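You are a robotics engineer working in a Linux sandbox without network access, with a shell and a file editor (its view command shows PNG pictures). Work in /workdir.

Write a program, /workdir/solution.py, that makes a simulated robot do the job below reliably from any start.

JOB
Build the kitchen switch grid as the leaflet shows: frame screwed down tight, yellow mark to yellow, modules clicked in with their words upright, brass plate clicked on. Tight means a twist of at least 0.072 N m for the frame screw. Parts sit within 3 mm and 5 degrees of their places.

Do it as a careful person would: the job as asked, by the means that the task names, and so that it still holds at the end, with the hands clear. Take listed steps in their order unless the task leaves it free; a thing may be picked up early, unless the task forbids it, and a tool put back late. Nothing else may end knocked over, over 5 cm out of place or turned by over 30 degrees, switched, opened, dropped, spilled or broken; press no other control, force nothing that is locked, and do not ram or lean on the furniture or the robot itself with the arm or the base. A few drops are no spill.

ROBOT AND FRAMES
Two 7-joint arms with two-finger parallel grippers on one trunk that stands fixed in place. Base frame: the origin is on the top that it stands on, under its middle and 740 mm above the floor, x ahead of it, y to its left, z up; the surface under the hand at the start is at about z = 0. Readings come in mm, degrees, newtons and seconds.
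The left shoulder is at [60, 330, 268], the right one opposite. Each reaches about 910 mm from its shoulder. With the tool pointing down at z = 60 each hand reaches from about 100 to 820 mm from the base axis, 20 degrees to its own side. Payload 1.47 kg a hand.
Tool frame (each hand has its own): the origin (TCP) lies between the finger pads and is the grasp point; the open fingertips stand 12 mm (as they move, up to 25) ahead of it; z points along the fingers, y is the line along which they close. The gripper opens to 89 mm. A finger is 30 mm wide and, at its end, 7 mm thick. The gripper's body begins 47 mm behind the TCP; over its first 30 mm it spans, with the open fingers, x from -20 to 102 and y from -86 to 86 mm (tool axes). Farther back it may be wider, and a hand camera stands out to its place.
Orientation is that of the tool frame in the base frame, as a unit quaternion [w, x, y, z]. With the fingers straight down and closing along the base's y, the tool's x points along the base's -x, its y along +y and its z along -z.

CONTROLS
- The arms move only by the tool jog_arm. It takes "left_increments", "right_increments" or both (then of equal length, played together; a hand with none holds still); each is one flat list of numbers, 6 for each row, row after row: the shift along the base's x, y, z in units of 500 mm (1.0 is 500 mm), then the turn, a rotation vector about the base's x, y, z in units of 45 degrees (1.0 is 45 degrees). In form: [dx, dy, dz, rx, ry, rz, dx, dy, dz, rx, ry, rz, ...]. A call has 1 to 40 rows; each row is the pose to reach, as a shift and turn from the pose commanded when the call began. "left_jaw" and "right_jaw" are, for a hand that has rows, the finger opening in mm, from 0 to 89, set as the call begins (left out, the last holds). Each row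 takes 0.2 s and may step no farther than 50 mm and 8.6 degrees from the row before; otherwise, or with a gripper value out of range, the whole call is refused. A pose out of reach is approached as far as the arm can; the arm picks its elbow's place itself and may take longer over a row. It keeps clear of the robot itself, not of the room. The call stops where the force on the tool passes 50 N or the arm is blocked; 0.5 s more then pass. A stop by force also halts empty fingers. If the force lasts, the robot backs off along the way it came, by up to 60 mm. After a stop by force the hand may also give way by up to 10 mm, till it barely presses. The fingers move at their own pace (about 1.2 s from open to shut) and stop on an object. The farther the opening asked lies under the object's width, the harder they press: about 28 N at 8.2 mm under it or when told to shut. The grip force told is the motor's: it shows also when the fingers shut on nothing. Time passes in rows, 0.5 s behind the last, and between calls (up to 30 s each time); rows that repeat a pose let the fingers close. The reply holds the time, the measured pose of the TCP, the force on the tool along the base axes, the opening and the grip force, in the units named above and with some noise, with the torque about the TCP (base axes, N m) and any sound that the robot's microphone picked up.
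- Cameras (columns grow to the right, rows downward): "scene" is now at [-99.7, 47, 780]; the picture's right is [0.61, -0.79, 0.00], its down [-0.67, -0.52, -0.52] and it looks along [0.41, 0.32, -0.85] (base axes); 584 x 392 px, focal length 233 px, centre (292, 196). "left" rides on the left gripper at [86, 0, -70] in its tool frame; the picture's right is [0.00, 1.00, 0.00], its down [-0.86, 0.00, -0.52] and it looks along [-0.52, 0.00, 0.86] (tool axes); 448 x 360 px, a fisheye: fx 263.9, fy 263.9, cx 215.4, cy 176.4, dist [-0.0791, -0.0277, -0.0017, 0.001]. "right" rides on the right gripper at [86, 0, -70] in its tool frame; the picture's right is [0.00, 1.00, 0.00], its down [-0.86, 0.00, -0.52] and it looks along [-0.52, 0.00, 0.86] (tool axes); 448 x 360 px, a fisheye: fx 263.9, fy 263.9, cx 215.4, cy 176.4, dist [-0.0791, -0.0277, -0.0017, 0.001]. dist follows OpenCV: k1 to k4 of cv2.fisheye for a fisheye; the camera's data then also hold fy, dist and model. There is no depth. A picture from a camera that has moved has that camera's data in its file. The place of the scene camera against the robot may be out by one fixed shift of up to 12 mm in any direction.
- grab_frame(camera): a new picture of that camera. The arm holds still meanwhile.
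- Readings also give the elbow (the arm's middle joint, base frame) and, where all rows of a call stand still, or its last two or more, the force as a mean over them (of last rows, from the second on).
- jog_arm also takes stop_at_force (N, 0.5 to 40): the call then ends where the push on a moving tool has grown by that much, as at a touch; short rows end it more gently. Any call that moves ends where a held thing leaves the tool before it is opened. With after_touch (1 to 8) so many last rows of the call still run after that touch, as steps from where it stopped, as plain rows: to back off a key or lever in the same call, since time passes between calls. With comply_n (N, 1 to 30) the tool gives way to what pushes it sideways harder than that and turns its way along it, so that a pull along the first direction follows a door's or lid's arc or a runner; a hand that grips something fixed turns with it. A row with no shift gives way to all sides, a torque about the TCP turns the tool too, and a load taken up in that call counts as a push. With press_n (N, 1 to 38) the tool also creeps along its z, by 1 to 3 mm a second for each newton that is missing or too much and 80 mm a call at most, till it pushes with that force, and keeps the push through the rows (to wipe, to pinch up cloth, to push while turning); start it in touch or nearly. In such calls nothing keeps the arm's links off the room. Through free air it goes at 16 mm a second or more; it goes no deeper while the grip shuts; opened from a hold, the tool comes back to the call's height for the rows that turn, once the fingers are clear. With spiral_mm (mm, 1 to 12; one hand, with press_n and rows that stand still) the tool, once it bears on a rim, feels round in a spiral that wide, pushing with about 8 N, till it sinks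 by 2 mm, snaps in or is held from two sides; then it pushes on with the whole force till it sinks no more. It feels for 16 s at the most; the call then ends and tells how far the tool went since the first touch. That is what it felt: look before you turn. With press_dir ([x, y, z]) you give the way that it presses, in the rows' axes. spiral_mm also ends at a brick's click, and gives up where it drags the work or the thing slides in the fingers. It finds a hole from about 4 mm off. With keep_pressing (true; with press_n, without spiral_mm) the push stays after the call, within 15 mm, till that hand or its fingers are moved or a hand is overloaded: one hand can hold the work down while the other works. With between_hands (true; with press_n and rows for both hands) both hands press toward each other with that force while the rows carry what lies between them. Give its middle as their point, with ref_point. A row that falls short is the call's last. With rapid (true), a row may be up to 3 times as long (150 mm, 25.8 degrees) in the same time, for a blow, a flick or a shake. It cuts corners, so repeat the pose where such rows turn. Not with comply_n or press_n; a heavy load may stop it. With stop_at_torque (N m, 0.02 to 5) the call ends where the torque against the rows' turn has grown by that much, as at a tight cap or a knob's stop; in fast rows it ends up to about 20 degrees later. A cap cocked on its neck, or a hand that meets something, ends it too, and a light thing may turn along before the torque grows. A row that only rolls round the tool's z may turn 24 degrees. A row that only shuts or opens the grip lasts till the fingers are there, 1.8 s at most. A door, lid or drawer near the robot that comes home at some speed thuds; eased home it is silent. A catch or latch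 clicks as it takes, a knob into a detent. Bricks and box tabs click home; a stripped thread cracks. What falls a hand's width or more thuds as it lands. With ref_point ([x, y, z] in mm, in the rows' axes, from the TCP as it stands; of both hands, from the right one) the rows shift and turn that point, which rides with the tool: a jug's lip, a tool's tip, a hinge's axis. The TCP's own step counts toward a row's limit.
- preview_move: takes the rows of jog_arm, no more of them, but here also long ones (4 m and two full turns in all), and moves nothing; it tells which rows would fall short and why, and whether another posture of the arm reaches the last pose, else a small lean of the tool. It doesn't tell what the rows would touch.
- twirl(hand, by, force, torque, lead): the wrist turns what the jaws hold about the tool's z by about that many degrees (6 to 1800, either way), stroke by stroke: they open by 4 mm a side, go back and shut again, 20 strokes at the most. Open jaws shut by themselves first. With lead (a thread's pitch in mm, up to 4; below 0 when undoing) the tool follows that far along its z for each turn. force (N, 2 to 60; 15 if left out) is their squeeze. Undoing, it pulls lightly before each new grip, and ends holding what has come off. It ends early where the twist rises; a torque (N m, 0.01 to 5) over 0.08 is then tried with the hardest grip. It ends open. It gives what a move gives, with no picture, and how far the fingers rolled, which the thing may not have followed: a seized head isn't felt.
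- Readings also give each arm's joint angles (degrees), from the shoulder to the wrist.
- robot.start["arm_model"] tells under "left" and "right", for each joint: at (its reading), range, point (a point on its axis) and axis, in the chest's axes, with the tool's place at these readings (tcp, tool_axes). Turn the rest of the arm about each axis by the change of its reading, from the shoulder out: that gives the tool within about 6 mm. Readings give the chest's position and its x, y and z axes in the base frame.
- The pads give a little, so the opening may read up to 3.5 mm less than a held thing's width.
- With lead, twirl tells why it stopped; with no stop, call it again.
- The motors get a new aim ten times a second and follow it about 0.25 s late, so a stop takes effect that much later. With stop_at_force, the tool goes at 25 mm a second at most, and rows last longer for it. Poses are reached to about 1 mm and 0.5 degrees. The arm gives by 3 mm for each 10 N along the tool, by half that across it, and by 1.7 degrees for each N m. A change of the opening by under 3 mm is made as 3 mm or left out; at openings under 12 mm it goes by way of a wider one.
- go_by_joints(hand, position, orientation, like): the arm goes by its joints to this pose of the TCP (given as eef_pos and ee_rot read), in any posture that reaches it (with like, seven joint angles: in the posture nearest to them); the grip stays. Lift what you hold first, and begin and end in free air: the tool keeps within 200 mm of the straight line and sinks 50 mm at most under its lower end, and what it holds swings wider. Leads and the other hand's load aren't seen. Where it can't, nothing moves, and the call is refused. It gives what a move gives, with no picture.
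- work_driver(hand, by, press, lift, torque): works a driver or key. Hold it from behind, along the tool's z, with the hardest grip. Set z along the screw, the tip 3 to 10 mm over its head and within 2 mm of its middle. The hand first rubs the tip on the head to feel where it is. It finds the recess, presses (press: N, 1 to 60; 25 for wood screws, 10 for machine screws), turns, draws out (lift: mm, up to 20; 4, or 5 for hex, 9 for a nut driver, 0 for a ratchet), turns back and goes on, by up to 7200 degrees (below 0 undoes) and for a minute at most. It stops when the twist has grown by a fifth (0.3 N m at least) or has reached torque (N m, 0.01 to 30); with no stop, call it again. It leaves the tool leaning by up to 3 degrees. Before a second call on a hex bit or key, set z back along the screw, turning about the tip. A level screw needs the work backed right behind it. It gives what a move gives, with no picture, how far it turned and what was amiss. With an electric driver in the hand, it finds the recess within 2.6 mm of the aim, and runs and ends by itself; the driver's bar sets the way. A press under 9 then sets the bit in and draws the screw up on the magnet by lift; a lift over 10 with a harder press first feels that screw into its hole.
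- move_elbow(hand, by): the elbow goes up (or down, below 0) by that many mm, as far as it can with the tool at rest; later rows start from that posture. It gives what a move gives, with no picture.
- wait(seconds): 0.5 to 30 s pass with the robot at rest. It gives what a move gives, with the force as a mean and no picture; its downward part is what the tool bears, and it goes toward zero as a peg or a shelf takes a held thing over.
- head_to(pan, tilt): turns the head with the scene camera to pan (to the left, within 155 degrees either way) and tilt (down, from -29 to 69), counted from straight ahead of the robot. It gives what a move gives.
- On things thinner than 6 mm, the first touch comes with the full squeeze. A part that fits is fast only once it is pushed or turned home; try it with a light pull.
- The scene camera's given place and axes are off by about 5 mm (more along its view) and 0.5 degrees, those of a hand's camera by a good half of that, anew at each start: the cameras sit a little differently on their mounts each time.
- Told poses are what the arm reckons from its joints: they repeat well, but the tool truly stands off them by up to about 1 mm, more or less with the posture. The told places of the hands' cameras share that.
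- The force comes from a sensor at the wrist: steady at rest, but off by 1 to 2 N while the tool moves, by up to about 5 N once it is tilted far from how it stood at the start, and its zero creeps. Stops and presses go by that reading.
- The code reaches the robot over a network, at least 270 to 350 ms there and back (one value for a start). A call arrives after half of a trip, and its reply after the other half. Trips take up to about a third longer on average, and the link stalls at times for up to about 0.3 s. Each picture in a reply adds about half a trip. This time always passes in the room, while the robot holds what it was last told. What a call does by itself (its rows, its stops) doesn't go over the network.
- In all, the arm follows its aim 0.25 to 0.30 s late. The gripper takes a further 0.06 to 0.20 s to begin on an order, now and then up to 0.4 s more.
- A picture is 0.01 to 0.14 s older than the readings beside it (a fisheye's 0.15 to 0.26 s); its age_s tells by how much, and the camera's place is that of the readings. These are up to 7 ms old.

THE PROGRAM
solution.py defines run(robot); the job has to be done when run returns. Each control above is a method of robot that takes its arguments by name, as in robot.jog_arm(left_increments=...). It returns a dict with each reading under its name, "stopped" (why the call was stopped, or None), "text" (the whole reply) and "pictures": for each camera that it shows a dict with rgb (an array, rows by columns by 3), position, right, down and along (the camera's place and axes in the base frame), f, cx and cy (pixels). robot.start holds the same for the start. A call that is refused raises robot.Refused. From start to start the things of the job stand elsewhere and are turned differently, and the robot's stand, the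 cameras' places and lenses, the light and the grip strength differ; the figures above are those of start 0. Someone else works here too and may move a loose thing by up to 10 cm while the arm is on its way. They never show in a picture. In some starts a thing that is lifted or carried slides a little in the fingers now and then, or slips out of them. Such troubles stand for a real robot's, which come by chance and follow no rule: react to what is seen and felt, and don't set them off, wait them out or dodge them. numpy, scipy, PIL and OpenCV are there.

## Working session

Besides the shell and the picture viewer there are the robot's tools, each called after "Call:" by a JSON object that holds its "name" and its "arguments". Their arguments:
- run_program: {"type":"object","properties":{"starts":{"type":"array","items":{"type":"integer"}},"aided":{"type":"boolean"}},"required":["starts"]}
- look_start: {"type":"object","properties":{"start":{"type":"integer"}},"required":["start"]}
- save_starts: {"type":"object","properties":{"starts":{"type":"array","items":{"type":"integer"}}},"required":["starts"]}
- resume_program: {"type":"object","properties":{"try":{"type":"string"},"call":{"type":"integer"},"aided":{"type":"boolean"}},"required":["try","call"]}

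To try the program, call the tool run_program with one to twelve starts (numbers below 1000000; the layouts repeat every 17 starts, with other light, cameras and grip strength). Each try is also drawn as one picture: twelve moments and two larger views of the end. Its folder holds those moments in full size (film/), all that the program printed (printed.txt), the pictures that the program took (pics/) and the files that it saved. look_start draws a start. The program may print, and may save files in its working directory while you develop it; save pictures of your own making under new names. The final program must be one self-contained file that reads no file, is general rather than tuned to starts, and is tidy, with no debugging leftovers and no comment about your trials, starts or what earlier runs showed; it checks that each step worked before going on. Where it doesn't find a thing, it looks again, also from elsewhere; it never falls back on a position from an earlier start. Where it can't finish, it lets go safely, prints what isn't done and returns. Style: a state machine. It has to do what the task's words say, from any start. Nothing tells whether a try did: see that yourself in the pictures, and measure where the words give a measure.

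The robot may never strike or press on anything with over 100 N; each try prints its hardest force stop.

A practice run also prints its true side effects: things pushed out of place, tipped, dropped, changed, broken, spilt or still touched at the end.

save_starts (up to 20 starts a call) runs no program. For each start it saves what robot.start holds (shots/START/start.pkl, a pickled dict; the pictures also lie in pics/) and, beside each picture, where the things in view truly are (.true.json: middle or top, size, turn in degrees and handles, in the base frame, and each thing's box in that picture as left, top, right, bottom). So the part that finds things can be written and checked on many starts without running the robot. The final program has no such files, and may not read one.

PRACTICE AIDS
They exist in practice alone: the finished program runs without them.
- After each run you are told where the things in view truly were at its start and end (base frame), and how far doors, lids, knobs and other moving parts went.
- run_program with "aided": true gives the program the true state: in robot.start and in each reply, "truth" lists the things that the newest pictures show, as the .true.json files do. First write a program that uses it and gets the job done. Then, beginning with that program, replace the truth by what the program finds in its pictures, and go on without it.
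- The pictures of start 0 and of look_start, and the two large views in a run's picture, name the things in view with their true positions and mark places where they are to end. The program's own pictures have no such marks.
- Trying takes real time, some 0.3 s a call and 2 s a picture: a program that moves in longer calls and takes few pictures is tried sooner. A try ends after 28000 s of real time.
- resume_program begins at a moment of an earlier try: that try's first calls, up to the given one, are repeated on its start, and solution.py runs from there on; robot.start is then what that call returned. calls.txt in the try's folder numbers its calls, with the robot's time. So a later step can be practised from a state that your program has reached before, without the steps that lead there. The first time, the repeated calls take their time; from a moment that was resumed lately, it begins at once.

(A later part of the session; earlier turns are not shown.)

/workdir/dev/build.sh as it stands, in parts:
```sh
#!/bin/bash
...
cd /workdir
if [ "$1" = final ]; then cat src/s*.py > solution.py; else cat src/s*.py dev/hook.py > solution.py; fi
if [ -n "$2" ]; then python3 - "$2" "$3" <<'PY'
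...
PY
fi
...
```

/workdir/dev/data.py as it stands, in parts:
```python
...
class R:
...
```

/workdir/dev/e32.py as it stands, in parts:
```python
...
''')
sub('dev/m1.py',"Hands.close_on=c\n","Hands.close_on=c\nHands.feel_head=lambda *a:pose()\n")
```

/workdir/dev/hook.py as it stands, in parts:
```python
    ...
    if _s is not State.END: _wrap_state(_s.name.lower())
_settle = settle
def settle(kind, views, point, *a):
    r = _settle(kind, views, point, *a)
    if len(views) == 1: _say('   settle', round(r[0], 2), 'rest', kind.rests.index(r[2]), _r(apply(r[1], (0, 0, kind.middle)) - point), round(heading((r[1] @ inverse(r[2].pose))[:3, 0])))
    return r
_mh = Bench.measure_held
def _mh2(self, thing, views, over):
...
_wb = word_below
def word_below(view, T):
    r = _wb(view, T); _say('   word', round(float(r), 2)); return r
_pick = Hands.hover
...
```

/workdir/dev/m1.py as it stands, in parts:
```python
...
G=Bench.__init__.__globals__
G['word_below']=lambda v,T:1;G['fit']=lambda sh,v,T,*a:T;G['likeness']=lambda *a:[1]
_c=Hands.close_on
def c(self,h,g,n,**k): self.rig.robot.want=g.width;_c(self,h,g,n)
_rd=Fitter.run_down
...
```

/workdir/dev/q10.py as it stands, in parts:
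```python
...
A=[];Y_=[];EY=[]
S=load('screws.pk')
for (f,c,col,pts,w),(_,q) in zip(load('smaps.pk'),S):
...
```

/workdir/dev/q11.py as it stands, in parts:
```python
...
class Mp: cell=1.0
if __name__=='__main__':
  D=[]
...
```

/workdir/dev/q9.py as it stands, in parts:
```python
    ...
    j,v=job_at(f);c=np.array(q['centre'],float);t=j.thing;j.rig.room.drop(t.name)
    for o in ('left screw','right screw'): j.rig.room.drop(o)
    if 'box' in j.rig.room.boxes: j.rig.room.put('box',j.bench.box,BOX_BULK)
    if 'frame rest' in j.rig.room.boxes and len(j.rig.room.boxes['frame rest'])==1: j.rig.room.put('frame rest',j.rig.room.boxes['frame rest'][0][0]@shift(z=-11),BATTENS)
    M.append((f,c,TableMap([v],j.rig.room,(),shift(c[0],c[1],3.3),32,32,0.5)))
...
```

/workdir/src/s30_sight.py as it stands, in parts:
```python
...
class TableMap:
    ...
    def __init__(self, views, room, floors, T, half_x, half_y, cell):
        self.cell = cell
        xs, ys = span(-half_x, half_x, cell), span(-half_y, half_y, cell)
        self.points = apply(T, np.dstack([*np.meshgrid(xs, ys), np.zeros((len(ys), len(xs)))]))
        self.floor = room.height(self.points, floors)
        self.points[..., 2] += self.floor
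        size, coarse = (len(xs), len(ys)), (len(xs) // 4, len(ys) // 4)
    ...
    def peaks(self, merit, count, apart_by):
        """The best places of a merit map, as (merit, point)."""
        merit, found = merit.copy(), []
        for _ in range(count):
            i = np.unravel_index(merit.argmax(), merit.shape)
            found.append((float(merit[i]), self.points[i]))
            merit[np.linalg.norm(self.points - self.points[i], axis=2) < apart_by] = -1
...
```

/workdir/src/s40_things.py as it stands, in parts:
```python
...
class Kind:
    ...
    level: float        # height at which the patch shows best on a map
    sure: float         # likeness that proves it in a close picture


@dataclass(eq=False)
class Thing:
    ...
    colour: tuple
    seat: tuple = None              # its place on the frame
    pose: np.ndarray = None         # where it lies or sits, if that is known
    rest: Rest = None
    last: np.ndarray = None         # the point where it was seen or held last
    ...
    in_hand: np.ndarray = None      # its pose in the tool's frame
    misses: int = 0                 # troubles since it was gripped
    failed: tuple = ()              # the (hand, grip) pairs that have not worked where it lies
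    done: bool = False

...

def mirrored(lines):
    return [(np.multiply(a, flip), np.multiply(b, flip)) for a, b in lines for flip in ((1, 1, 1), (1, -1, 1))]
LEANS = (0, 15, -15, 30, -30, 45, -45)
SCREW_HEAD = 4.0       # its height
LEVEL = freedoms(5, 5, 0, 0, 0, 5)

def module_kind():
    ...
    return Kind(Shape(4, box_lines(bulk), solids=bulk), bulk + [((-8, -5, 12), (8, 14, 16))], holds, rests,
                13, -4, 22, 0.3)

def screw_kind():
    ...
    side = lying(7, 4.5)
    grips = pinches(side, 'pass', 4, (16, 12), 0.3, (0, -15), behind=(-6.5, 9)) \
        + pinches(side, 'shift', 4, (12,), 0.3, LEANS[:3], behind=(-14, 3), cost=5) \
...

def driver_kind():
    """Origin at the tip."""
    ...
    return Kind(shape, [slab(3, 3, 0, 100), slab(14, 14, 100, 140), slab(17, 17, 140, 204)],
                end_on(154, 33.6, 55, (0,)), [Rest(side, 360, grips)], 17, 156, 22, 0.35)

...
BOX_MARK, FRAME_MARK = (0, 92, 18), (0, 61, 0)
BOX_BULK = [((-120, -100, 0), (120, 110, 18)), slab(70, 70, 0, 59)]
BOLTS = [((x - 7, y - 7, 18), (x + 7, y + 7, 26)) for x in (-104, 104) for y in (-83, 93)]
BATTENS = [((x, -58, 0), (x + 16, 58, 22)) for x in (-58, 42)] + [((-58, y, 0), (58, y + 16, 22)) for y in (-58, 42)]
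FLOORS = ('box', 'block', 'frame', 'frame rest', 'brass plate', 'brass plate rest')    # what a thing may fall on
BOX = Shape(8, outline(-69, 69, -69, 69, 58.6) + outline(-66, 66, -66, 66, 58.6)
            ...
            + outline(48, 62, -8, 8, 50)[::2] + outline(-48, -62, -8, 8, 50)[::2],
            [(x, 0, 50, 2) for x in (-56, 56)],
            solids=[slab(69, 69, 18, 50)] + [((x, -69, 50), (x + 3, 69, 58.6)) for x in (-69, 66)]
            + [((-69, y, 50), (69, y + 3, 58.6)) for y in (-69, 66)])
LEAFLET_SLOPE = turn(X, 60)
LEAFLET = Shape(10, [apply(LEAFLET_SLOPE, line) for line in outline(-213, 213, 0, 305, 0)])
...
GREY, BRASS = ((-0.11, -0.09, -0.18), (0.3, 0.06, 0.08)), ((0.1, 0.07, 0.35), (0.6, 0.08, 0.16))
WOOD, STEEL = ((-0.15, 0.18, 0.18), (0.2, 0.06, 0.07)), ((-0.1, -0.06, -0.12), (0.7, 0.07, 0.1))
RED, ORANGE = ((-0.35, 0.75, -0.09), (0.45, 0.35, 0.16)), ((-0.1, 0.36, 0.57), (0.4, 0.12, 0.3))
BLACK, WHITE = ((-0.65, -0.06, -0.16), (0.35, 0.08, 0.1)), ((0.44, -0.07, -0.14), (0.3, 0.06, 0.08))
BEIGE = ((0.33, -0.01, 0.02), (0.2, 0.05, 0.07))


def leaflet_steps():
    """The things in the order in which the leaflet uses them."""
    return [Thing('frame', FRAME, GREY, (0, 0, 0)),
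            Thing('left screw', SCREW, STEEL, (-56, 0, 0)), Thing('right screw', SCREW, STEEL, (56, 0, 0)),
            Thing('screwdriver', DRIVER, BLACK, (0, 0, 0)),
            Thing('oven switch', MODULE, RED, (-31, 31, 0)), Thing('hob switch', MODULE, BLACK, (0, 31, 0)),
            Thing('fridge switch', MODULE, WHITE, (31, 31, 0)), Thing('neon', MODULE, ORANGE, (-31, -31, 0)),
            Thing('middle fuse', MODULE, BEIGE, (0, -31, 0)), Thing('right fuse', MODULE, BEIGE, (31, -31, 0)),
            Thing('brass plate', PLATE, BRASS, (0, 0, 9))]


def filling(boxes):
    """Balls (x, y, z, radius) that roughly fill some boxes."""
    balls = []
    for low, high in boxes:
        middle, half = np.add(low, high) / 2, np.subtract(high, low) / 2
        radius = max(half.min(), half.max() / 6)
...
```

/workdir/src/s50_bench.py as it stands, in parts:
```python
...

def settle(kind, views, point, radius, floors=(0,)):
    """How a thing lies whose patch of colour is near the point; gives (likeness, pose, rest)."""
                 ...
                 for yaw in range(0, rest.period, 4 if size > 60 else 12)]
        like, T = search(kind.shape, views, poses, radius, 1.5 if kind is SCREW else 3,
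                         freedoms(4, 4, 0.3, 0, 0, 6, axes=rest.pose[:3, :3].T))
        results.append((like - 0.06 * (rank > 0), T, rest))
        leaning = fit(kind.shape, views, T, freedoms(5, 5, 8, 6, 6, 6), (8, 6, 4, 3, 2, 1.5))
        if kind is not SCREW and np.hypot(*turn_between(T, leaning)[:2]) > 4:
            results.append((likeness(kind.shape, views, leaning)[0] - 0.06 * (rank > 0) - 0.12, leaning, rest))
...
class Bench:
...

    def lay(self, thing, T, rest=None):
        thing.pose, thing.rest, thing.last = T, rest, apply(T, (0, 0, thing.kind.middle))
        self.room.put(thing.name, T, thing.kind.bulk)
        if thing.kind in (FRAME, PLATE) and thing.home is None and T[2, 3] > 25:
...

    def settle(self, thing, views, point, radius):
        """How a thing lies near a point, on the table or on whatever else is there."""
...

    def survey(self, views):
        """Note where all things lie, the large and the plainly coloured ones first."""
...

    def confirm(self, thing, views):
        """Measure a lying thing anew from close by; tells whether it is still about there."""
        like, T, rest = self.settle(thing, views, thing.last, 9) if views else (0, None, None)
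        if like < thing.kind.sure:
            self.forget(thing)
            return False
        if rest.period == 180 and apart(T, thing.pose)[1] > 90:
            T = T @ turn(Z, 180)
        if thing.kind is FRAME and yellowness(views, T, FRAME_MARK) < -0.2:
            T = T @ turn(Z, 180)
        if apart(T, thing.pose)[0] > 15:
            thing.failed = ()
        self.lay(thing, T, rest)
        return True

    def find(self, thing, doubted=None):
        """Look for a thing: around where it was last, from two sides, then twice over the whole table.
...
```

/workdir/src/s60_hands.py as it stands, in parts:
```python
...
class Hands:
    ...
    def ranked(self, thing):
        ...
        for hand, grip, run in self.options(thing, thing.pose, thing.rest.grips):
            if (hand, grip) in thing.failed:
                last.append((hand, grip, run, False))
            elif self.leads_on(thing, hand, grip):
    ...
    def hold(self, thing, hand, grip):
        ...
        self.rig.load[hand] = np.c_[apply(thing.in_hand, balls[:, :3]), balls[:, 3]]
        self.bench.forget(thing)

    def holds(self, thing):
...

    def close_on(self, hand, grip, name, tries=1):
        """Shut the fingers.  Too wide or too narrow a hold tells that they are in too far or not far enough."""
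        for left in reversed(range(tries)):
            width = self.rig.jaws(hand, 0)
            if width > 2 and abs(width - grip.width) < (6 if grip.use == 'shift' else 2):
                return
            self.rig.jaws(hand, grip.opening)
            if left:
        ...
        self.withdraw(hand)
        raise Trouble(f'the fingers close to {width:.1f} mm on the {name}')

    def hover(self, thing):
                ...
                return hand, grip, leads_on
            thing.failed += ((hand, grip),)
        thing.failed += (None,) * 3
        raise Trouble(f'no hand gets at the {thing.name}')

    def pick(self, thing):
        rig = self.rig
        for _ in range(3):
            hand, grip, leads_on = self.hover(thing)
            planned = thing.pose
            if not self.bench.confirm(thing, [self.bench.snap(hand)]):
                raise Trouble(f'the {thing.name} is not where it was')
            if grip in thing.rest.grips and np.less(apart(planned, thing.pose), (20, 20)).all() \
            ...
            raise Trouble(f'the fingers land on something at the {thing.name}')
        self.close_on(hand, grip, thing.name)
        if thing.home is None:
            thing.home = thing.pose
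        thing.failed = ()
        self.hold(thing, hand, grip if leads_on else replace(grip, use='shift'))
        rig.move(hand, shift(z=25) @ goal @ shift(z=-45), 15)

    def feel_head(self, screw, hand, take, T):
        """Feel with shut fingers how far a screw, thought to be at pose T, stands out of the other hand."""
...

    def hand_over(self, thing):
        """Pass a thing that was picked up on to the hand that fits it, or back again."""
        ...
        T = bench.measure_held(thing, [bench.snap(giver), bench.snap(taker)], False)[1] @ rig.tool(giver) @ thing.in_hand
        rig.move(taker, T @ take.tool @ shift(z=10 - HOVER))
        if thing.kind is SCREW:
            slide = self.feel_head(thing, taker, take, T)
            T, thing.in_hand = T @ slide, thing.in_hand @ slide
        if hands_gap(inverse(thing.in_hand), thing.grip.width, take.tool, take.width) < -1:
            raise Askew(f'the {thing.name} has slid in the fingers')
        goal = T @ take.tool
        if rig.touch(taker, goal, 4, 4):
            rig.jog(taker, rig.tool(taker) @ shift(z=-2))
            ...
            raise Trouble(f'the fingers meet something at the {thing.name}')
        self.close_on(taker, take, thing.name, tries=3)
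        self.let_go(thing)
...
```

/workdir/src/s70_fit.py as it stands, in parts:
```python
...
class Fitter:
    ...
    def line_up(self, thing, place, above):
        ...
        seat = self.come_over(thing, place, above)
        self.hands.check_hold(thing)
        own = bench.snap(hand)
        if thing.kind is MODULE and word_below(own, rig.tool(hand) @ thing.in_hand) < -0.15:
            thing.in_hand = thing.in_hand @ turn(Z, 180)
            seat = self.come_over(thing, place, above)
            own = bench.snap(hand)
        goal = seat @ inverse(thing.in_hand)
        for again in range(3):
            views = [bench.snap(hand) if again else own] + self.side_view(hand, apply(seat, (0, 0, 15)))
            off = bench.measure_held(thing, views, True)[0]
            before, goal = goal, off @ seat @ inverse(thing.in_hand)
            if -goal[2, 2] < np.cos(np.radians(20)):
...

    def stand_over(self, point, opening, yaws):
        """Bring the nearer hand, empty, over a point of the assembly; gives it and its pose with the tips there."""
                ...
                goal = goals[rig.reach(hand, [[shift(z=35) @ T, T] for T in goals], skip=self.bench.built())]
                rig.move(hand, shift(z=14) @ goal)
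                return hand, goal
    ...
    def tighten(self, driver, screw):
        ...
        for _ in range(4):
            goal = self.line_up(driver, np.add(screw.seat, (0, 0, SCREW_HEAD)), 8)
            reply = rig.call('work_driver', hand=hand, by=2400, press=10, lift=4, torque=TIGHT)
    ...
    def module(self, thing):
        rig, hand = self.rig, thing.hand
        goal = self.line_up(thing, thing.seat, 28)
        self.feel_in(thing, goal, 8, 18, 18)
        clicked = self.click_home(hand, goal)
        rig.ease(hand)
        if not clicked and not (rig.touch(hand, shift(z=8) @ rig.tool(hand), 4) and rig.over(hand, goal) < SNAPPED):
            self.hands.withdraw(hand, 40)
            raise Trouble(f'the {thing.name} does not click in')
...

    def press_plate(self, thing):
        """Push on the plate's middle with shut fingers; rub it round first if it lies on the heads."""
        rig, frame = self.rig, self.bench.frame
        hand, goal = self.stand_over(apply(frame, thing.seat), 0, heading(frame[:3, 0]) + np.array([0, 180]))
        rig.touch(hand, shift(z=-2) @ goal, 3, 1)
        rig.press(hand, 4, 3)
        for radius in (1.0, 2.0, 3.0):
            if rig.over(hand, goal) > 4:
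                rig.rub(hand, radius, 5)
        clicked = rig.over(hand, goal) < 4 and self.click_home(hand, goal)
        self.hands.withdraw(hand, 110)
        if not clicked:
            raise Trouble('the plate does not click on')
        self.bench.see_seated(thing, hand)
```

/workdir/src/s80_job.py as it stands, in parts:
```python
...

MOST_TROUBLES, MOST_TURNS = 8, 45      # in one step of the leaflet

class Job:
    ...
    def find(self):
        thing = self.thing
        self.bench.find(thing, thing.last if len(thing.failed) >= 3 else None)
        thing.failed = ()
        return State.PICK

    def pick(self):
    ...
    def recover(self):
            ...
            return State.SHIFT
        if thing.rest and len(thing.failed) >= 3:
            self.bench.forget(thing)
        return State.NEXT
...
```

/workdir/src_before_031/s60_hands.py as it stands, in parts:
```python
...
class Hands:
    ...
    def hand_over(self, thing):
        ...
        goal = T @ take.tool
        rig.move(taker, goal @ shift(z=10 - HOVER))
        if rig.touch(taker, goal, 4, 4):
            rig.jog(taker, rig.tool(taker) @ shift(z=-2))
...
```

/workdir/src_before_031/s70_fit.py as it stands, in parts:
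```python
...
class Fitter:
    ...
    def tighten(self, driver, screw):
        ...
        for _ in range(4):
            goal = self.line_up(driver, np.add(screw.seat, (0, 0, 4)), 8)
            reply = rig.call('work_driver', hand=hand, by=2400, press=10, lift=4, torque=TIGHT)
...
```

```bash
cd /workdir/dev; cat > e33.py <<'E'
from ed import *
sub('s30',
'''        self.floor = room.height(self.points, floors)
''','''        self.slant = np.mean([(T[:3, 3] - view.eye) / (view.eye[2] - T[2, 3]) for view in views] or [-Z], 0) + Z
        self.floor = room.height(self.points, floors)
''',
'''        """The best places of a merit map, as (merit, point)."""
''','''        """The best places of a merit map, as (merit, index)."""
''',
"found.append((float(merit[i]), self.points[i]))","found.append((float(merit[i]), i))")
sub('s40',
'''    seat: tuple = None              # its place on the frame
''','''    seat: tuple = None              # its place on the frame
    boss: tuple = None              # how the tint of a module's rocker, lens or carrier differs from its face
''',
"    misses: int = 0                 # troubles since it was gripped\n","    misses: int = 0                 # troubles since it was last gripped\n",
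'''BOX_BULK = [((-120, -100, 0), (120, 110, 18)), slab(70, 70, 0, 59)]
''','''BOX_BODY = [slab(69, 69, 18, 50)] + square_wall(66, 69, 50, 58.6)
BOX_BULK = [((-120, -100, 0), (120, 110, 18))] + BOX_BODY
''',
'''BATTENS = [((x, -58, 0), (x + 16, 58, 22)) for x in (-58, 42)] + [((-58, y, 0), (58, y + 16, 22)) for y in (-58, 42)]
''','''BATTENS = square_wall(43, 57, 0, 22)
''',
'''            [(x, 0, 50, 2) for x in (-56, 56)],
            solids=[slab(69, 69, 18, 50)] + [((x, -69, 50), (x + 3, 69, 58.6)) for x in (-69, 66)]
            + [((-69, y, 50), (69, y + 3, 58.6)) for y in (-69, 66)])
''','''            [(x, 0, 50, 2) for x in (-56, 56)], solids=BOX_BODY)
''',
'''def mirrored(''','''def square_wall(inner, outer, z0, z1):
    bands = (-outer, -inner), (inner, outer)
    return [((a, -outer, z0), (b, outer, z1)) for a, b in bands] + [((-outer, a, z0), (outer, b, z1)) for a, b in bands]


def mirrored(''',
'''BEIGE = ((0.33, -0.01, 0.02), (0.2, 0.05, 0.07))
''','''BEIGE = ((0.33, -0.01, 0.02), (0.2, 0.05, 0.07))
ROCKER, LENS, CARRIER = (6, 0, 0), (0, 4, -4), (-6, 0, 0)      # lighter, redder, darker
''',
"WOOD, STEEL = ((-0.15, 0.18, 0.18), (0.2, 0.06, 0.07)), ((-0.1, -0.06, -0.12), (0.7, 0.07, 0.1))\n","",
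"BEIGE = ((0.33, -0.01, 0.02), (0.2, 0.05, 0.07))\n","BEIGE, WOOD = ((0.33, -0.01, 0.02), (0.2, 0.05, 0.07)), ((-0.15, 0.18, 0.18), (0.2, 0.06, 0.07))\n",
"SCREW_HEAD = 4.0       # its height\n","")
between('s40',"    return [Thing('frame'","def filling",'''    return [Thing('frame', FRAME, GREY, (0, 0, 0)),
            Thing('left screw', SCREW, None, (-56, 0, 0)),
            Thing('right screw', SCREW, None, (56, 0, 0)),
            Thing('screwdriver', DRIVER, BLACK, (0, 0, 0)),
            Thing('oven switch', MODULE, RED, (-31, 31, 0), ROCKER),
            Thing('hob switch', MODULE, BLACK, (0, 31, 0), ROCKER),
            Thing('fridge switch', MODULE, WHITE, (31, 31, 0), ROCKER),
            Thing('neon', MODULE, ORANGE, (-31, -31, 0), LENS),
            Thing('middle fuse', MODULE, BEIGE, (0, -31, 0), CARRIER),
            Thing('right fuse', MODULE, BEIGE, (31, -31, 0), CARRIER),
            Thing('brass plate', PLATE, BRASS, (0, 0, 9))]


''')
between('s40',"    grips = pinches(side, 'pass', 4,","def driver_kind",'''    grips = pinches(side, 'pass', 4, (16, 12), 0.3, (0, -15), behind=(-6.5, 9)) \\
        + pinches(side, 'shift', 4, (12,), 0.3, LEANS[:3], behind=(-14, 3), cost=5) \\
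        + pinches(side, 'shift', 4, (20,), 0.3, LEANS[:1], across=(12, 4.5), cost=5)
    for yaw, opening in ((0, 20), (30, 28), (-30, 28), (60, 36), (-60, 36), (90, 36)):
        middle = pinches(side, 'shift', 4, (opening,), 0.3, LEANS, across=(-8, 3), yaw=yaw, cost=abs(yaw) / 10)
        grips += middle + [replace(grip, tool=grip.tool @ shift(aside), cost=grip.cost + abs(aside) / 2)
                           for grip in middle[:2] for aside in (-13, -8, 8, 13)]
    shape = Shape(2, rings=[(0, 0, 0, 4.5), (0, 0, 4, 4.2), (0, 0, -20, 1.8)], rods=[(-20, 0, 2), (0, 4, 4.5)])
    return Kind(shape, [slab(2, 2, -20, 0), slab(4.5, 4.5, 0, 4)], end_on(-2, 8.8, 22, (0,)),
                [Rest(side, 360, grips)], 5, -8, 3.3, 0.45)


''')
between('s50','def word_below','def settle(','''def word_below(module, view, T):
    """Above 0 if a module's word is upright: the print is then at the lower end and the boss at the upper."""
    def patch(xs, ys):
        return sample(view.image, view.project(apply(T, [[(x, y, 12.5) for x in xs] for y in ys])))

    ink, boss = [], []
    raised = span(-3, 3, 0.5) - 1.5 * np.sign(apply(inverse(T), view.eye)[0])
    for end in (-1, 1):
        row = patch(span(-7, 7, 0.35), end * span(9.5, 12.5, 0.5)).mean((0, 2))
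        ink.append(np.median(np.abs(2 * row[3:-3] - row[6:] - row[:-6])) + 0.05)
        boss.append(np.median(tint(np.log(patch(raised, end * span(5.5, 7, 0.5)))), (0, 1)))
    return np.log(ink[0] / ink[1]) + (boss[1] - boss[0]) @ module.boss


def screw_likeness(table, yaws):
    """For each yaw, how well a lying screw fits each place of a map: it is bluer than wood, and its head glints."""
    usual = cv2.medianBlur(np.uint8(np.clip(128 + 100 * table.colour, 0, 255)), int(17 / table.cell) | 1)
    detail = table.colour - (np.float32(usual) - 128) / 100
    light, blue = detail.mean(2), np.maximum(detail[..., 2] - detail[..., 0], 0)
    steel, glint = np.tanh(np.hypot(blue / 0.13, light / 0.8)), np.tanh(np.maximum(light, 0) / 0.5)
    xs = table.cell * span(-(19 // table.cell), 19 // table.cell, 1)
    grid = np.dstack([*np.meshgrid(xs, xs), np.zeros((len(xs), len(xs)))])
    likes = []
    for yaw in yaws:
        x, y, _ = np.moveaxis(apply(turn(Z, -yaw) @ table.pose @ pose(-table.pose[:3, :3].T @ table.pose[:3, 3]), grid), 2, 0)
        head = np.hypot(x - 10.2 - 4.2 * apply(turn(Z, -yaw), table.slant)[0], y - 4.2 * apply(turn(Z, -yaw), table.slant)[1])
        body = np.maximum(3.8 - head, 2 - np.hypot(x - np.clip(x, -10, 8), y))
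        window = np.hypot((x - 1) / 19, y / 10) < 1
        window = window / window.sum()
        match = spread = norm = 0
        for seen, depth, weight in ((steel, body, 1), (glint, 2.6 - head, 0.5)):
            wanted = np.tanh(depth / (0.8 + table.cell / 2))
            wanted -= (wanted * window).sum()
            match += weight * cv2.filter2D(seen, -1, wanted * window)
            spread += weight * (cv2.filter2D(seen ** 2, -1, window) - cv2.filter2D(seen, -1, window) ** 2)
            norm += weight * (wanted ** 2 * window).sum()
        likes.append(np.float32(match / np.sqrt(norm * (spread + 0.02))))
    return np.array(likes)


''')
# tidy version of the grid lines
sub('s50',
'''    grid = np.dstack([*np.meshgrid(xs, xs), np.zeros((len(xs), len(xs)))])
''','''    grid = np.dstack(np.meshgrid(xs, xs)) @ table.axes[:, :2].T
''',
'''        x, y, _ = np.moveaxis(apply(turn(Z, -yaw) @ table.pose @ pose(-table.pose[:3, :3].T @ table.pose[:3, 3]), grid), 2, 0)
        head = np.hypot(x - 10.2 - 4.2 * apply(turn(Z, -yaw), table.slant)[0], y - 4.2 * apply(turn(Z, -yaw), table.slant)[1])
''','''        along, across, _ = turn(Z, yaw)[:3, :3].T
        x, y, head = grid @ along, grid @ across, np.linalg.norm(grid - 10.2 * along - 4.2 * table.slant, axis=2)
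''')
sub('s30',"        self.cell = cell\n","        self.cell, self.axes = cell, T[:3, :3]\n",
"        self.slant = np.mean(","        # How far what stands 1 mm over the plane seems to be shifted on it.\n        self.slant = np.mean(")
sub('s50',"search(kind.shape, views, poses, radius, 1.5 if kind is SCREW else 3,\n                         freedoms(","search(kind.shape, views, poses, radius, 3, freedoms(",
"if kind is not SCREW and np.hypot","if np.hypot")
between('s50','    def settle(self','    def survey(','''    def vacant(self, thing, table):
        """Where on a map a thing may lie; the bare table is likelier than the top of something."""
        gaps = [self.room.distance(table.points + (height - thing.kind.level) * Z, (thing.name + ' rest',))
                for height in (3, thing.kind.level)]
        return (np.min(gaps, 0) > 2) * (table.weight > 0.02) * np.where(table.floor, 0.85, 1)

    def lying_screws(self, thing, tables, step, where=1):
        """The places where a screw shows best on some maps of one patch, as (likeness, pose, rest)."""
        table, rest, yaws = tables[-1], SCREW.rests[0], range(0, 360, step)
        likes = np.mean([screw_likeness(each, yaws) for each in tables], 0)
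        middle = apply(rest.pose, (0, 0, SCREW.middle))
        return [(like, flat(*table.points[i][:2], yaws[likes[:, i[0], i[1]].argmax()], table.floor[i])
                 @ shift(-middle[0]) @ rest.pose, rest)
                for like, i in table.peaks(likes.max(0) * self.vacant(thing, table) * where, 3, 20)]

    def settle(self, thing, views, point, radius):
        """How a thing lies near a point, on the table or on whatever else is there; gives (likeness, pose, rest)."""
        if thing.kind is SCREW:
            tables = [TableMap([view], self.room, FLOORS, shift(*point[:2], SCREW.level), 36, 36, 0.75) for view in views]
            return self.lying_screws(thing, tables, 5, np.linalg.norm((tables[0].points - point)[..., :2], axis=2) < 16)[0]
        around = point + thing.kind.spot * np.array([0 * X, X, -X, Y, -Y])
        floors = [self.room.height(around, names) for names in (self.floors(thing), ['box'])]
        return settle(thing.kind, views[-1:] if radius is None else views, point, radius or 9, np.unique(np.round(floors)))

    def candidates(self, thing, views, table):
        """Likely poses of a thing, the best first, as (score, pose, rest)."""
        kind, found = thing.kind, []
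        if kind is SCREW:
            return [entry for entry in self.lying_screws(thing, [table], 15) if entry[0] > 0.6 * kind.sure]
        alike, size = closeness(table.colour, thing.colour) * self.vacant(thing, table), kind.spot / table.cell
        peaks = table.peaks(blur(alike, 0.6 * size) - blur(alike, 1.8 * size), 4, 2.5 * kind.spot + 10)
        for merit, i in peaks:
            near = best_views(views, table.points[i], 3)
            if near and merit > max(0.1, 0.35 * peaks[0][0]):
                like, T, rest = self.settle(thing, near, table.points[i], max(7, 0.8 * kind.spot))
                if kind is FRAME and yellowness(views, T, FRAME_MARK) < 0:
                    T = T @ turn(Z, 180)
                if like > 0.5 * kind.sure:
                    found.append((merit * min(like, 2 * kind.sure), T, rest))
        return sorted(found, key=lambda entry: -entry[0])

''')
sub('s50',"views[-1:] if radius is None else views, point, radius or 9,","views, point, radius,")
between('s50','    def confirm(','    def find(','''    def confirm(self, thing, views):
        """Measure a lying thing anew from close by; tells whether it is still about there."""
        before = thing.pose
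        self.forget(thing)
        like, T, rest = self.settle(thing, views, thing.last, 9) if views else (0, None, None)
        if like < thing.kind.sure:
            return False
        if rest.period == 180 and apart(T, before)[1] > 90:
            T = T @ turn(Z, 180)
        if thing.kind is FRAME and yellowness(views, T, FRAME_MARK) < -0.2:
            T = T @ turn(Z, 180)
        self.lay(thing, T, rest)
        return True

''')
sub('s50',
'''    def lay(self, thing, T, rest=None):
        thing.pose, thing.rest, thing.last = T, rest, apply(T, (0, 0, thing.kind.middle))
''','''    def lay(self, thing, T, rest=None):
        thing.pose, thing.rest, thing.last = T, rest, apply(T, (0, 0, thing.kind.middle))
''')
# hands
between('s60','    def feel_head(','    def hand_over(','')
sub('s60',
'''        rig.move(taker, T @ take.tool @ shift(z=10 - HOVER))
        if thing.kind is SCREW:
            slide = self.feel_head(thing, taker, take, T)
            T, thing.in_hand = T @ slide, thing.in_hand @ slide
''','',
'''        if rig.touch(taker, goal, 4, 4):''','''        rig.move(taker, goal @ shift(z=10 - HOVER))
        if rig.touch(taker, goal, 4, 4):''',
"self.close_on(taker, take, thing.name, tries=3)","self.close_on(thing, taker, take, tries=3)",
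'''    def close_on(self, hand, grip, name, tries=1):
        """Shut the fingers.  Too wide or too narrow a hold tells that they are in too far or not far enough."""
        for left in reversed(range(tries)):
            width = self.rig.jaws(hand, 0)
            if width > 2 and abs(width - grip.width) < (6 if grip.use == 'shift' else 2):
                return
''','''    def close_on(self, thing, hand, grip, tries=1):
        """Shut the fingers; tells whether they hold the thing as planned, and not just somehow.

        Too wide or too narrow a hold tells that they are in too far or not far enough.
        """
        for left in reversed(range(tries)):
            width = self.rig.jaws(hand, 0)
            if abs(width - grip.width) < 2:
                return True
            if thing.hand is None and any(low < width < high for low, high in thing.kind.girths):
                return False
''',
"on the {name}')","on the {thing.name}')",
'''        thing.failed += (None,) * 3
''','''        self.bench.forget(thing)
''',
'''            thing.failed += ((hand, grip),)
        self.bench.forget''','''            thing.failed += ((hand, grip, thing.last),)
        self.bench.forget''',
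'''            if (hand, grip) in thing.failed:
''','''            if any(tried[:2] == (hand, grip) and np.linalg.norm(tried[2] - thing.last) < 12 for tried in thing.failed):
''',
'''        rig = self.rig
        for _ in range(3):
            hand, grip, leads_on = self.hover(thing)
            planned = thing.pose
            if not self.bench.confirm(thing, [self.bench.snap(hand)]):
''','''        rig, views = self.rig, []
        for _ in range(4):
            hand, grip, leads_on = self.hover(thing)
            planned = thing.pose
            views = views * (thing.kind is SCREW) + [self.bench.snap(hand)]    # a screw's ends are easily mixed up
            if not self.bench.confirm(thing, views):
''',
'''        thing.failed += ((hand, grip),)
        if apart(planned''','''        thing.failed += ((hand, grip, thing.last),)
        if apart(planned''',
"        self.close_on(hand, grip, thing.name)\n","        leads_on &= self.close_on(thing, hand, grip)\n",
"        self.hold(thing, hand, grip if leads_on else replace(grip, use='shift'))\n",
"        self.hold(thing, hand, grip if leads_on else replace(grip, use='shift', width=min(grip.width, rig.width(hand))))\n")
sub('s40',
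"    failed: tuple = ()              # the (hand, grip) pairs that have not worked where it lies\n",
"    failed: tuple = ()              # the (hand, grip, place) of picks that have not worked\n",
"    sure: float         # likeness that proves it in a close picture\n",
"    sure: float         # likeness that proves it in a close picture\n    girths: tuple = ()  # ranges of widths at which the fingers hold it well enough to shift it\n",
"13, -4, 22, 0.3)","13, -4, 22, 0.3, ((19, 47),))",
"5, -8, 3.3, 0.45)","5, -8, 3.3, 0.45, ((2, 11), (20, 26)))",
"17, 156, 22, 0.35)","17, 156, 22, 0.35, ((25, 36),))")
# fitter
sub('s70',
'''        self.hands.check_hold(thing)
        own = bench.snap(hand)
        if thing.kind is MODULE and word_below(own, rig.tool(hand) @ thing.in_hand) < -0.15:
            thing.in_hand = thing.in_hand @ turn(Z, 180)
            seat = self.come_over(thing, place, above)
            own = bench.snap(hand)
        goal = seat @ inverse(thing.in_hand)
        for again in range(3):
            views = [bench.snap(hand) if again else own] + self.side_view(hand, apply(seat, (0, 0, 15)))
''','''        goal = seat @ inverse(thing.in_hand)
        for _ in range(3):
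            self.hands.check_hold(thing)
            views = [bench.snap(hand)] + self.side_view(hand, apply(seat, (0, 0, 15)))
''',
"(0, 0, SCREW_HEAD)), 8)","(0, 0, 4)), 8)",
'''        goal = self.line_up(thing, thing.seat, 28)
''','''        goal = self.line_up(thing, thing.seat, 28)
        if word_below(thing, self.bench.snap(hand), rig.tool(hand) @ thing.in_hand) < 0:
            thing.in_hand = thing.in_hand @ turn(Z, 180)
            self.hands.withdraw(hand, 35)
            goal = self.line_up(thing, thing.seat, 28)
''')
between('s70','    def press_plate(',None,'''    def press_plate(self, thing):
        """Push on the plate's middle with shut fingers; if it lies on the heads, drag and rub it into place first."""
        rig, lying = self.rig, flat(*thing.pose[:2, 3], heading(thing.pose[:3, 0]))
        seat = min(self.bench.seats(PLATE, thing.seat), key=lambda T: apart(T, lying)[1])
        lying[2, 3] = seat[2, 3]
        hand, start = self.stand_over(lying[:3, 3], 0, heading(lying[:3, 0]) + np.array([0, 180]), 22)
        goal = seat @ inverse(lying) @ start
        self.bench.forget(thing)
        rig.touch(hand, shift(z=-2) @ start, 3, 1)
        rig.press(hand, 4, 3)
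        if rig.over(hand, goal) > 4:
            rig.jog(hand, shift(z=rig.over(hand, goal)) @ goal, 1.5, 2, press_n=5)
        for radius in (1.0, 2.0, 3.0):
            if rig.over(hand, goal) > 4:
                rig.rub(hand, radius, 5)
        clicked = rig.over(hand, goal) < 4 and self.click_home(hand, goal)
        self.hands.withdraw(hand, 110)
        if not clicked:
            raise Trouble('the plate does not click on')
        self.bench.lay(thing, self.bench.see_seated(thing, hand))
''')
sub('s70',"def stand_over(self, point, opening, yaws):","def stand_over(self, point, opening, yaws, above=14):","rig.move(hand, shift(z=14) @ goal)","rig.move(hand, shift(z=above) @ goal)")
sub('s80',
'''        self.bench.find(thing, thing.last if len(thing.failed) >= 3 else None)
        thing.failed = ()
        return State.PICK
''','''        self.bench.find(thing, thing.last if thing.misses and thing.misses % 5 == 0 else None)
        if thing.kind is PLATE and np.linalg.norm(thing.last - apply(self.bench.frame, thing.seat)) < 45:
            thing.rest = None    # it lies on the modules, from where it is pushed into place
        return State.NEXT
''',
"        if thing.rest and len(thing.failed) >= 3:\n","        if thing.rest and thing.misses % 5 == 0:    # what the hands keep missing may be something else\n",
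"MOST_TROUBLES, MOST_TURNS = 8, 45 ","MOST_TROUBLES, MOST_TURNS = 16, 70")
sub('dev/hook.py',
'''_settle = settle
def settle(kind, views, point, *a):
    r = _settle(kind, views, point, *a)
    if len(views) == 1: _say(''','''_settle = Bench.settle
def _settle2(self, thing, views, point, *a):
    r = _settle(self, thing, views, point, *a); kind = thing.kind
    if self.things[0].home is not None or len(views) == 1: _say(''',
'''_mh = Bench''','''Bench.settle = _settle2
_mh = Bench''',
'''def word_below(view, T):
    r = _wb(view, T)''','''def word_below(*a):
    r = _wb(*a)''')
sub('dev/m1.py',"lambda v,T:1;","lambda *a:1;","def c(self,h,g,n,**k): self.rig.robot.want=g.width;_c(self,h,g,n)","def c(self,t,h,g,**k): self.rig.robot.want=g.width;return _c(self,t,h,g)")
E
python3 e33.py && ./build.sh dev && cat > q12.py <<'E'
from rs import *
import time
def fix(j):
    b=j.bench;R=j.rig.room;b.set_box(b.box)
    for n in ('frame rest','brass plate rest'):
        if n in R.boxes and len(R.boxes[n])==1: R.put(n,R.boxes[n][0][0]@shift(z=-11),BATTENS)
        elif n in R.boxes: T=R.boxes[n][0][0].copy();T[:3,3]=np.mean([t[:3,3] for t,_ in R.boxes[n]],0)*(1,1,0);R.put(n,T,BATTENS)
if __name__=='__main__':
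  E=[];N=[];t0=time.time()
  for (f,q),y0 in zip(load('screws.pk'),load('syaw.pk')):
    j,v=job_at(f);fix(j);c=np.array(q['centre'],float)
    if 'start18' in f and c[0]<480: y0=180
    if 'start30' in f and c[1]>0: y0=270
    for o in ('left screw','right screw'): j.rig.room.drop(o)
    like,T,_=j.bench.settle(j.thing,[v],c+(3,-4,0),9);y=heading(T[:3,2])
    e=apply(turn(Z,-y0),apply(T,(0,0,-8))-c);E.append((*e,like,wrap(y-y0)))
    if np.abs(e).max()>2.6 or abs(wrap(y-y0))>12 or like<0.55: print(f[-42:],np.array(E[-1]))
    for d in ((45,0,0),(0,45,0)): N.append(j.bench.settle(j.thing,[v],c+d,9)[0])
  print(np.percentile(E,(0,5,25,50,75,95,100),axis=0),np.percentile(N,(50,90,97,100)),time.time()-t0)
E
python3 q12.py
```

```text
2096 solution.py
runs/028_start15/v0142_pick_rightscrew.pkl [-4.67 -0.04 -0.47  0.77 -4.  ]
runs/028_start6/v0195_shift_rightscrew.pkl [ -0.75   0.5    0.53   0.76 180.  ]
runs/031_start18/v0137_pick_rightscrew.pkl [ -3.     0.25   0.53   0.62 -10.  ]
runs/031_start18/v0150_pick_rightscrew.pkl [ -2.25  -1.25   0.53   0.67 -15.  ]
runs/031_start18/v0159_pick_rightscrew.pkl [ -3.75  -1.25   0.53   0.59 -15.  ]
runs/031_start18/v0170_pick_rightscrew.pkl [ -3.75  -0.5    0.53   0.55 -15.  ]
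runs/031_start18/v0210_pick_rightscrew.pkl [ -4.5   -1.25   0.53   0.56 -15.  ]
runs/031_start18/v0218_pick_rightscrew.pkl [ -3.75  -0.5    0.53   0.57 -20.  ]
/runs/031_start24/v0085_pick_leftscrew.pkl [ 12.57  -2.45   0.53   0.52 166.  ]
/runs/031_start30/v0285_pick_leftscrew.pkl [  0.25   2.25   0.53   0.58 -20.  ]
/runs/031_start30/v0294_pick_leftscrew.pkl [  1.     2.25   0.53   0.54 -25.  ]
[[ -4.67  -2.45  -0.47   0.52 -25.  ]
 [ -2.55  -1.23   0.53   0.58 -15.  ]
 [ -0.99  -0.57   0.53   0.74  -2.  ]
 [ -0.38  -0.03   0.53   0.79  -0.  ]
 [  0.     0.31   0.53   0.82   1.  ]
 [  0.81   1.39   0.53   0.85   5.4 ]
 [ 12.57   2.25   0.53   0.87 180.  ]] [0.15 0.48 0.6  0.83] 150.66370153427124
```

```bash
cd /workdir/dev; cat > q13.py <<'E'
from q12 import *
ims=[]
for (f,q) in load('screws.pk'):
    j,v=job_at(f);fix(j);c=np.array(q['centre'],float)
    for o in ('left screw','right screw'): j.rig.room.drop(o)
    for d in ((45,0,0),(0,45,0)):
        like,T,_=j.bench.settle(j.thing,[v],c+d,9)
        if like>0.42:
            im=ortho(v,flat(*apply(T,(0,0,-8))[:2],heading(T[:3,2]),T[2,3]),30,30,0.4).copy()
            cv2.putText(im,'%s %.2f z%.0f'%(f.split('start')[1].split('/')[0],like,T[2,3]),(1,12),0,0.45,(0,255,0),1);ims.append(im)
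while len(ims)%10: ims.append(ims[0]*0)
cv2.imwrite('a.png',np.vstack([np.hstack(ims[i:i+10]) for i in range(0,len(ims),10)])[...,::-1])
E
(timeout 500 python3 q13.py & timeout 570 python3 c14.py 0 1 2 3 4 5 6 7 8 9 10 11 12 13 14 15 16 > o1.txt 2>&1; wait); cut -c1-160 o1.txt
```

```text
0 True box [ 0.2  0.8 -0. ] leaf [-2. -2.  0.] [ 1.  4. -0.] 31
1 True box [ 0.5 -0.5 -0.1] leaf [ 6. 22. -0.] [ 3. -0.  0.] | screwdriver r0 [ 5.  2. -1.] 30
2 True box [-0.1  0.1 -0.1] leaf [ 9. 11.  1.] [3. 2. 0.] 29
3 True box [ 0.4 -0.  -0. ] leaf [ 1.  4. -0.] [ 0.  2. -0.] 29
4 True box [ 0.3 -0.5 -0.1] leaf [13.  1.  1.] [2. 1. 0.] 29
5 True box [0.4 0.4 0. ] leaf [-13.  16.  -0.] [ 5.  4. -1.] 30
6 True box [ 0.3  0.5 -0. ] leaf [-2. 12.  0.] [ 2.  2. -0.] | screwdriver r0 [ 4.  3. -1.] 29
7 True box [ 0.5  0.4 -0. ] leaf [ 6. 14. -1.] [ 0.  4. -1.] 30
8 True box [-0.6  0.1  0. ] leaf [-8. -3. -1.] [ 0.  1. -0.] | screwdriver r0 [ 5.  2. -1.] 28
9 True box [ 0.6  0.1 -0. ] leaf [-3.  7. -0.] [ 0.  2. -1.] 28
10 True box [-0.3  0.3  0. ] leaf [-4. 22. -1.] [ 0.  5. -1.] 29
11 True box [ 0.5  0.1 -0.1] leaf [ 4.  6. -0.] [ 2.  5. -0.] | oven switch r0 [ -3. -17. -81.] 28
12 True box [ 0.6 -0.3 -0. ] leaf [ -0. -10.  -0.] [ 1.  1. -0.] 27
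13 True box [ 0.3 -0.5 -0. ] leaf [-19.   7.  -1.] [ 4.  3. -1.] 26
14 True box [ 0.2 -0.4 -0.1] leaf [-8. 17.  0.] [3. 0. 0.] | right screw 256 27
15 True box [-0.  -0.7  0. ] leaf [-9.  2.  0.] [1. 0. 0.] 27
16 True box [ 0.2  0.1 -0. ] leaf [ 8. -4.  1.] [2. 1. 0.] 26
```

View /workdir/dev/a.png

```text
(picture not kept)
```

```bash
cd /workdir/dev; cat > q14.py <<'E'
from q12 import *
POS=[];NEG=[]
def tm(j,v,p):
    t=TableMap([v],j.rig.room,FLOORS,shift(*p[:2],3.3),36,36,1.0);t.ok=j.bench.vacant(j.thing,t)*(np.linalg.norm((t.points-p)[...,:2],axis=2)<16);return t
for n,((f,q),y0) in enumerate(zip(load('screws.pk'),load('syaw.pk'))):
    j,v=job_at(f);fix(j);c=np.array(q['centre'],float)
    if 'start18' in f and c[0]<480: y0=180
    if 'start30' in f and c[1]>0: y0=270
    if 'start6/v0195' in f: y0=180
    for o in ('left screw','right screw'): j.rig.room.drop(o)
    if 'start24/v0085' not in f and (n%2==0 or 'start30' in f or 'start26' in f or 'start21' in f): POS.append((f,tm(j,v,c),y0))
    for d in ((45,0,0),(0,45,0),(-45,0,0),(0,-45,0)):
        if min(np.linalg.norm(np.array(u['centre'])-c-d) for u in v.truth if 'frame screw' in u['name'])<32: continue
        t=tm(j,v,c+d)
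        if (screw_likeness(t,range(0,360,20)).max(0)*t.ok).max()>0.38: NEG.append((f,t))
print(len(POS),len(NEG));pickle.dump([[(e[0],vars(e[1]),*e[2:]) for e in L] for L in (POS,NEG)],open('spn.pk','wb'))
E
cat > q15.py <<'E'
from lib import *
class Mp: pass
def mk(d): m=Mp();vars(m).update(d);return m
POS,NEG=[[(e[0],mk(e[1]),*e[2:]) for e in L] for L in load('spn.pk')]
P0=dict(disc=0.0,db=0.8,wl=19,gw=0.5,gb=0,band=0,gf=0,gs=0.15)
def SL(table,yaws,P):
    usual = cv2.medianBlur(np.uint8(np.clip(128 + 100 * table.colour, 0, 255)), int(17 / table.cell) | 1)
    detail = table.colour - (np.float32(usual) - 128) / 100
    light=detail.mean(2);blue=np.maximum(detail[..., 2] - detail[..., 0]+P['disc']*np.minimum(light,0), 0)
    steel=np.tanh(np.hypot(blue / 0.13, np.maximum(light/0.8,-light/P['db'])));glint=np.tanh(np.maximum(light, 0) / 0.5)
    if P['gb']: glint=glint*np.tanh(blue/P['gb'])
    xs = table.cell * span(-(P['wl'] // table.cell), P['wl'] // table.cell, 1)
    grid = np.dstack(np.meshgrid(xs, xs)) @ table.axes[:, :2].T
    likes = []
    for yaw in yaws:
        along, across, _ = turn(Z, yaw)[:3, :3].T
        x, y, head = grid @ along, grid @ across, np.linalg.norm(grid - 10.2 * along - 4.2 * table.slant, axis=2)
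        body = np.maximum(3.8 - head, 2 - np.hypot(x - np.clip(x, -10, 8), y))
        window = np.hypot((x - 1) / P['wl'], y / 10) < 1
        window = window / window.sum()
        match = spread = norm = 0
        for seen, depth, weight in ((steel, body, 1), (glint, 2.6 - head, P['gw'])):
            wanted = np.tanh(depth / (0.8 + table.cell / 2))
            wanted -= (wanted * window).sum()
            match += weight * cv2.filter2D(seen, -1, wanted * window)
            spread += weight * (cv2.filter2D(seen ** 2, -1, window) - cv2.filter2D(seen, -1, window) ** 2)
            norm += weight * (wanted ** 2 * window).sum()
        like=match / np.sqrt(norm * (spread + 0.02))
        if P['gf']: like=like*(1-P['gf']+P['gf']*np.tanh(cv2.dilate(glint,np.uint8(body>0))/P['gs']))
        likes.append(like)
    return np.array(likes)
def ev(P):
    ys=np.arange(0,360,12);p=[];m=[]
    for f,t,y0 in POS:
        L=(SL(t,ys,P)*t.ok).max((1,2));g=np.abs(wrap(ys-y0))<30;p.append(L[g].max());m.append(L[g].max()-L[~g].max())
    n=[(SL(t,ys,P)*t.ok).max() for f,t in NEG]
    return 'pos',np.percentile(p,(0,5,15,50)),'neg',np.percentile(n,(50,80,95,100)),'margin',np.percentile(m,(0,5,15))
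for ch in eval(sys.argv[1]): print(ch,*ev({**P0,**ch}),flush=True)
E
timeout 280 python3 q14.py; (timeout 280 python3 q15.py "[{},dict(disc=.1),dict(disc=.1,db=3),dict(disc=.2,db=9),dict(wl=28),dict(gb=.05)]" > o1.txt & timeout 280 python3 q15.py "[dict(gb=.05,gf=.5),dict(gb=.05,gf=.5,gs=.07),dict(gb=.05,gf=.5,gs=.1,disc=.1,db=2),dict(gb=.05,gf=.4,gs=.1,disc=.1,db=2,wl=25),dict(disc=.12,db=3,wl=26,gb=.05)]" > o2.txt; wait); cat o1.txt o2.txt
```

```text
61 74
{} pos [0.56 0.59 0.7  0.78] neg [0.5  0.57 0.63 0.69] margin [0.01 0.02 0.06]
{'disc': 0.1} pos [0.55 0.58 0.7  0.77] neg [0.49 0.56 0.63 0.7 ] margin [0.   0.03 0.06]
{'disc': 0.1, 'db': 3} pos [0.51 0.6  0.66 0.75] neg [0.33 0.51 0.62 0.7 ] margin [-0.06  0.02  0.06]
{'disc': 0.2, 'db': 9} pos [0.47 0.56 0.62 0.7 ] neg [0.31 0.49 0.62 0.71] margin [-0.07  0.01  0.05]
{'wl': 28} pos [0.53 0.59 0.67 0.77] neg [0.43 0.48 0.59 0.65] margin [0.   0.02 0.04]
{'gb': 0.05} pos [0.56 0.6  0.71 0.78] neg [0.5  0.57 0.64 0.69] margin [-0.01  0.03  0.05]
{'gb': 0.05, 'gf': 0.5} pos [0.56 0.6  0.71 0.78] neg [0.36 0.45 0.49 0.69] margin [-0.01  0.03  0.05]
{'gb': 0.05, 'gf': 0.5, 'gs': 0.07} pos [0.56 0.6  0.71 0.78] neg [0.41 0.5  0.56 0.69] margin [-0.01  0.03  0.05]
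{'gb': 0.05, 'gf': 0.5, 'gs': 0.1, 'disc': 0.1, 'db': 2} pos [0.53 0.61 0.66 0.75] neg [0.3  0.4  0.52 0.7 ] margin [-0.05  0.03  0.06]
{'gb': 0.05, 'gf': 0.4, 'gs': 0.1, 'disc': 0.1, 'db': 2, 'wl': 25} pos [0.51 0.61 0.66 0.74] neg [0.28 0.37 0.47 0.67] margin [-0.04  0.02  0.06]
{'disc': 0.12, 'db': 3, 'wl': 26, 'gb': 0.05} pos [0.48 0.58 0.65 0.72] neg [0.3  0.46 0.52 0.67] margin [-0.06  0.01  0.05]
```

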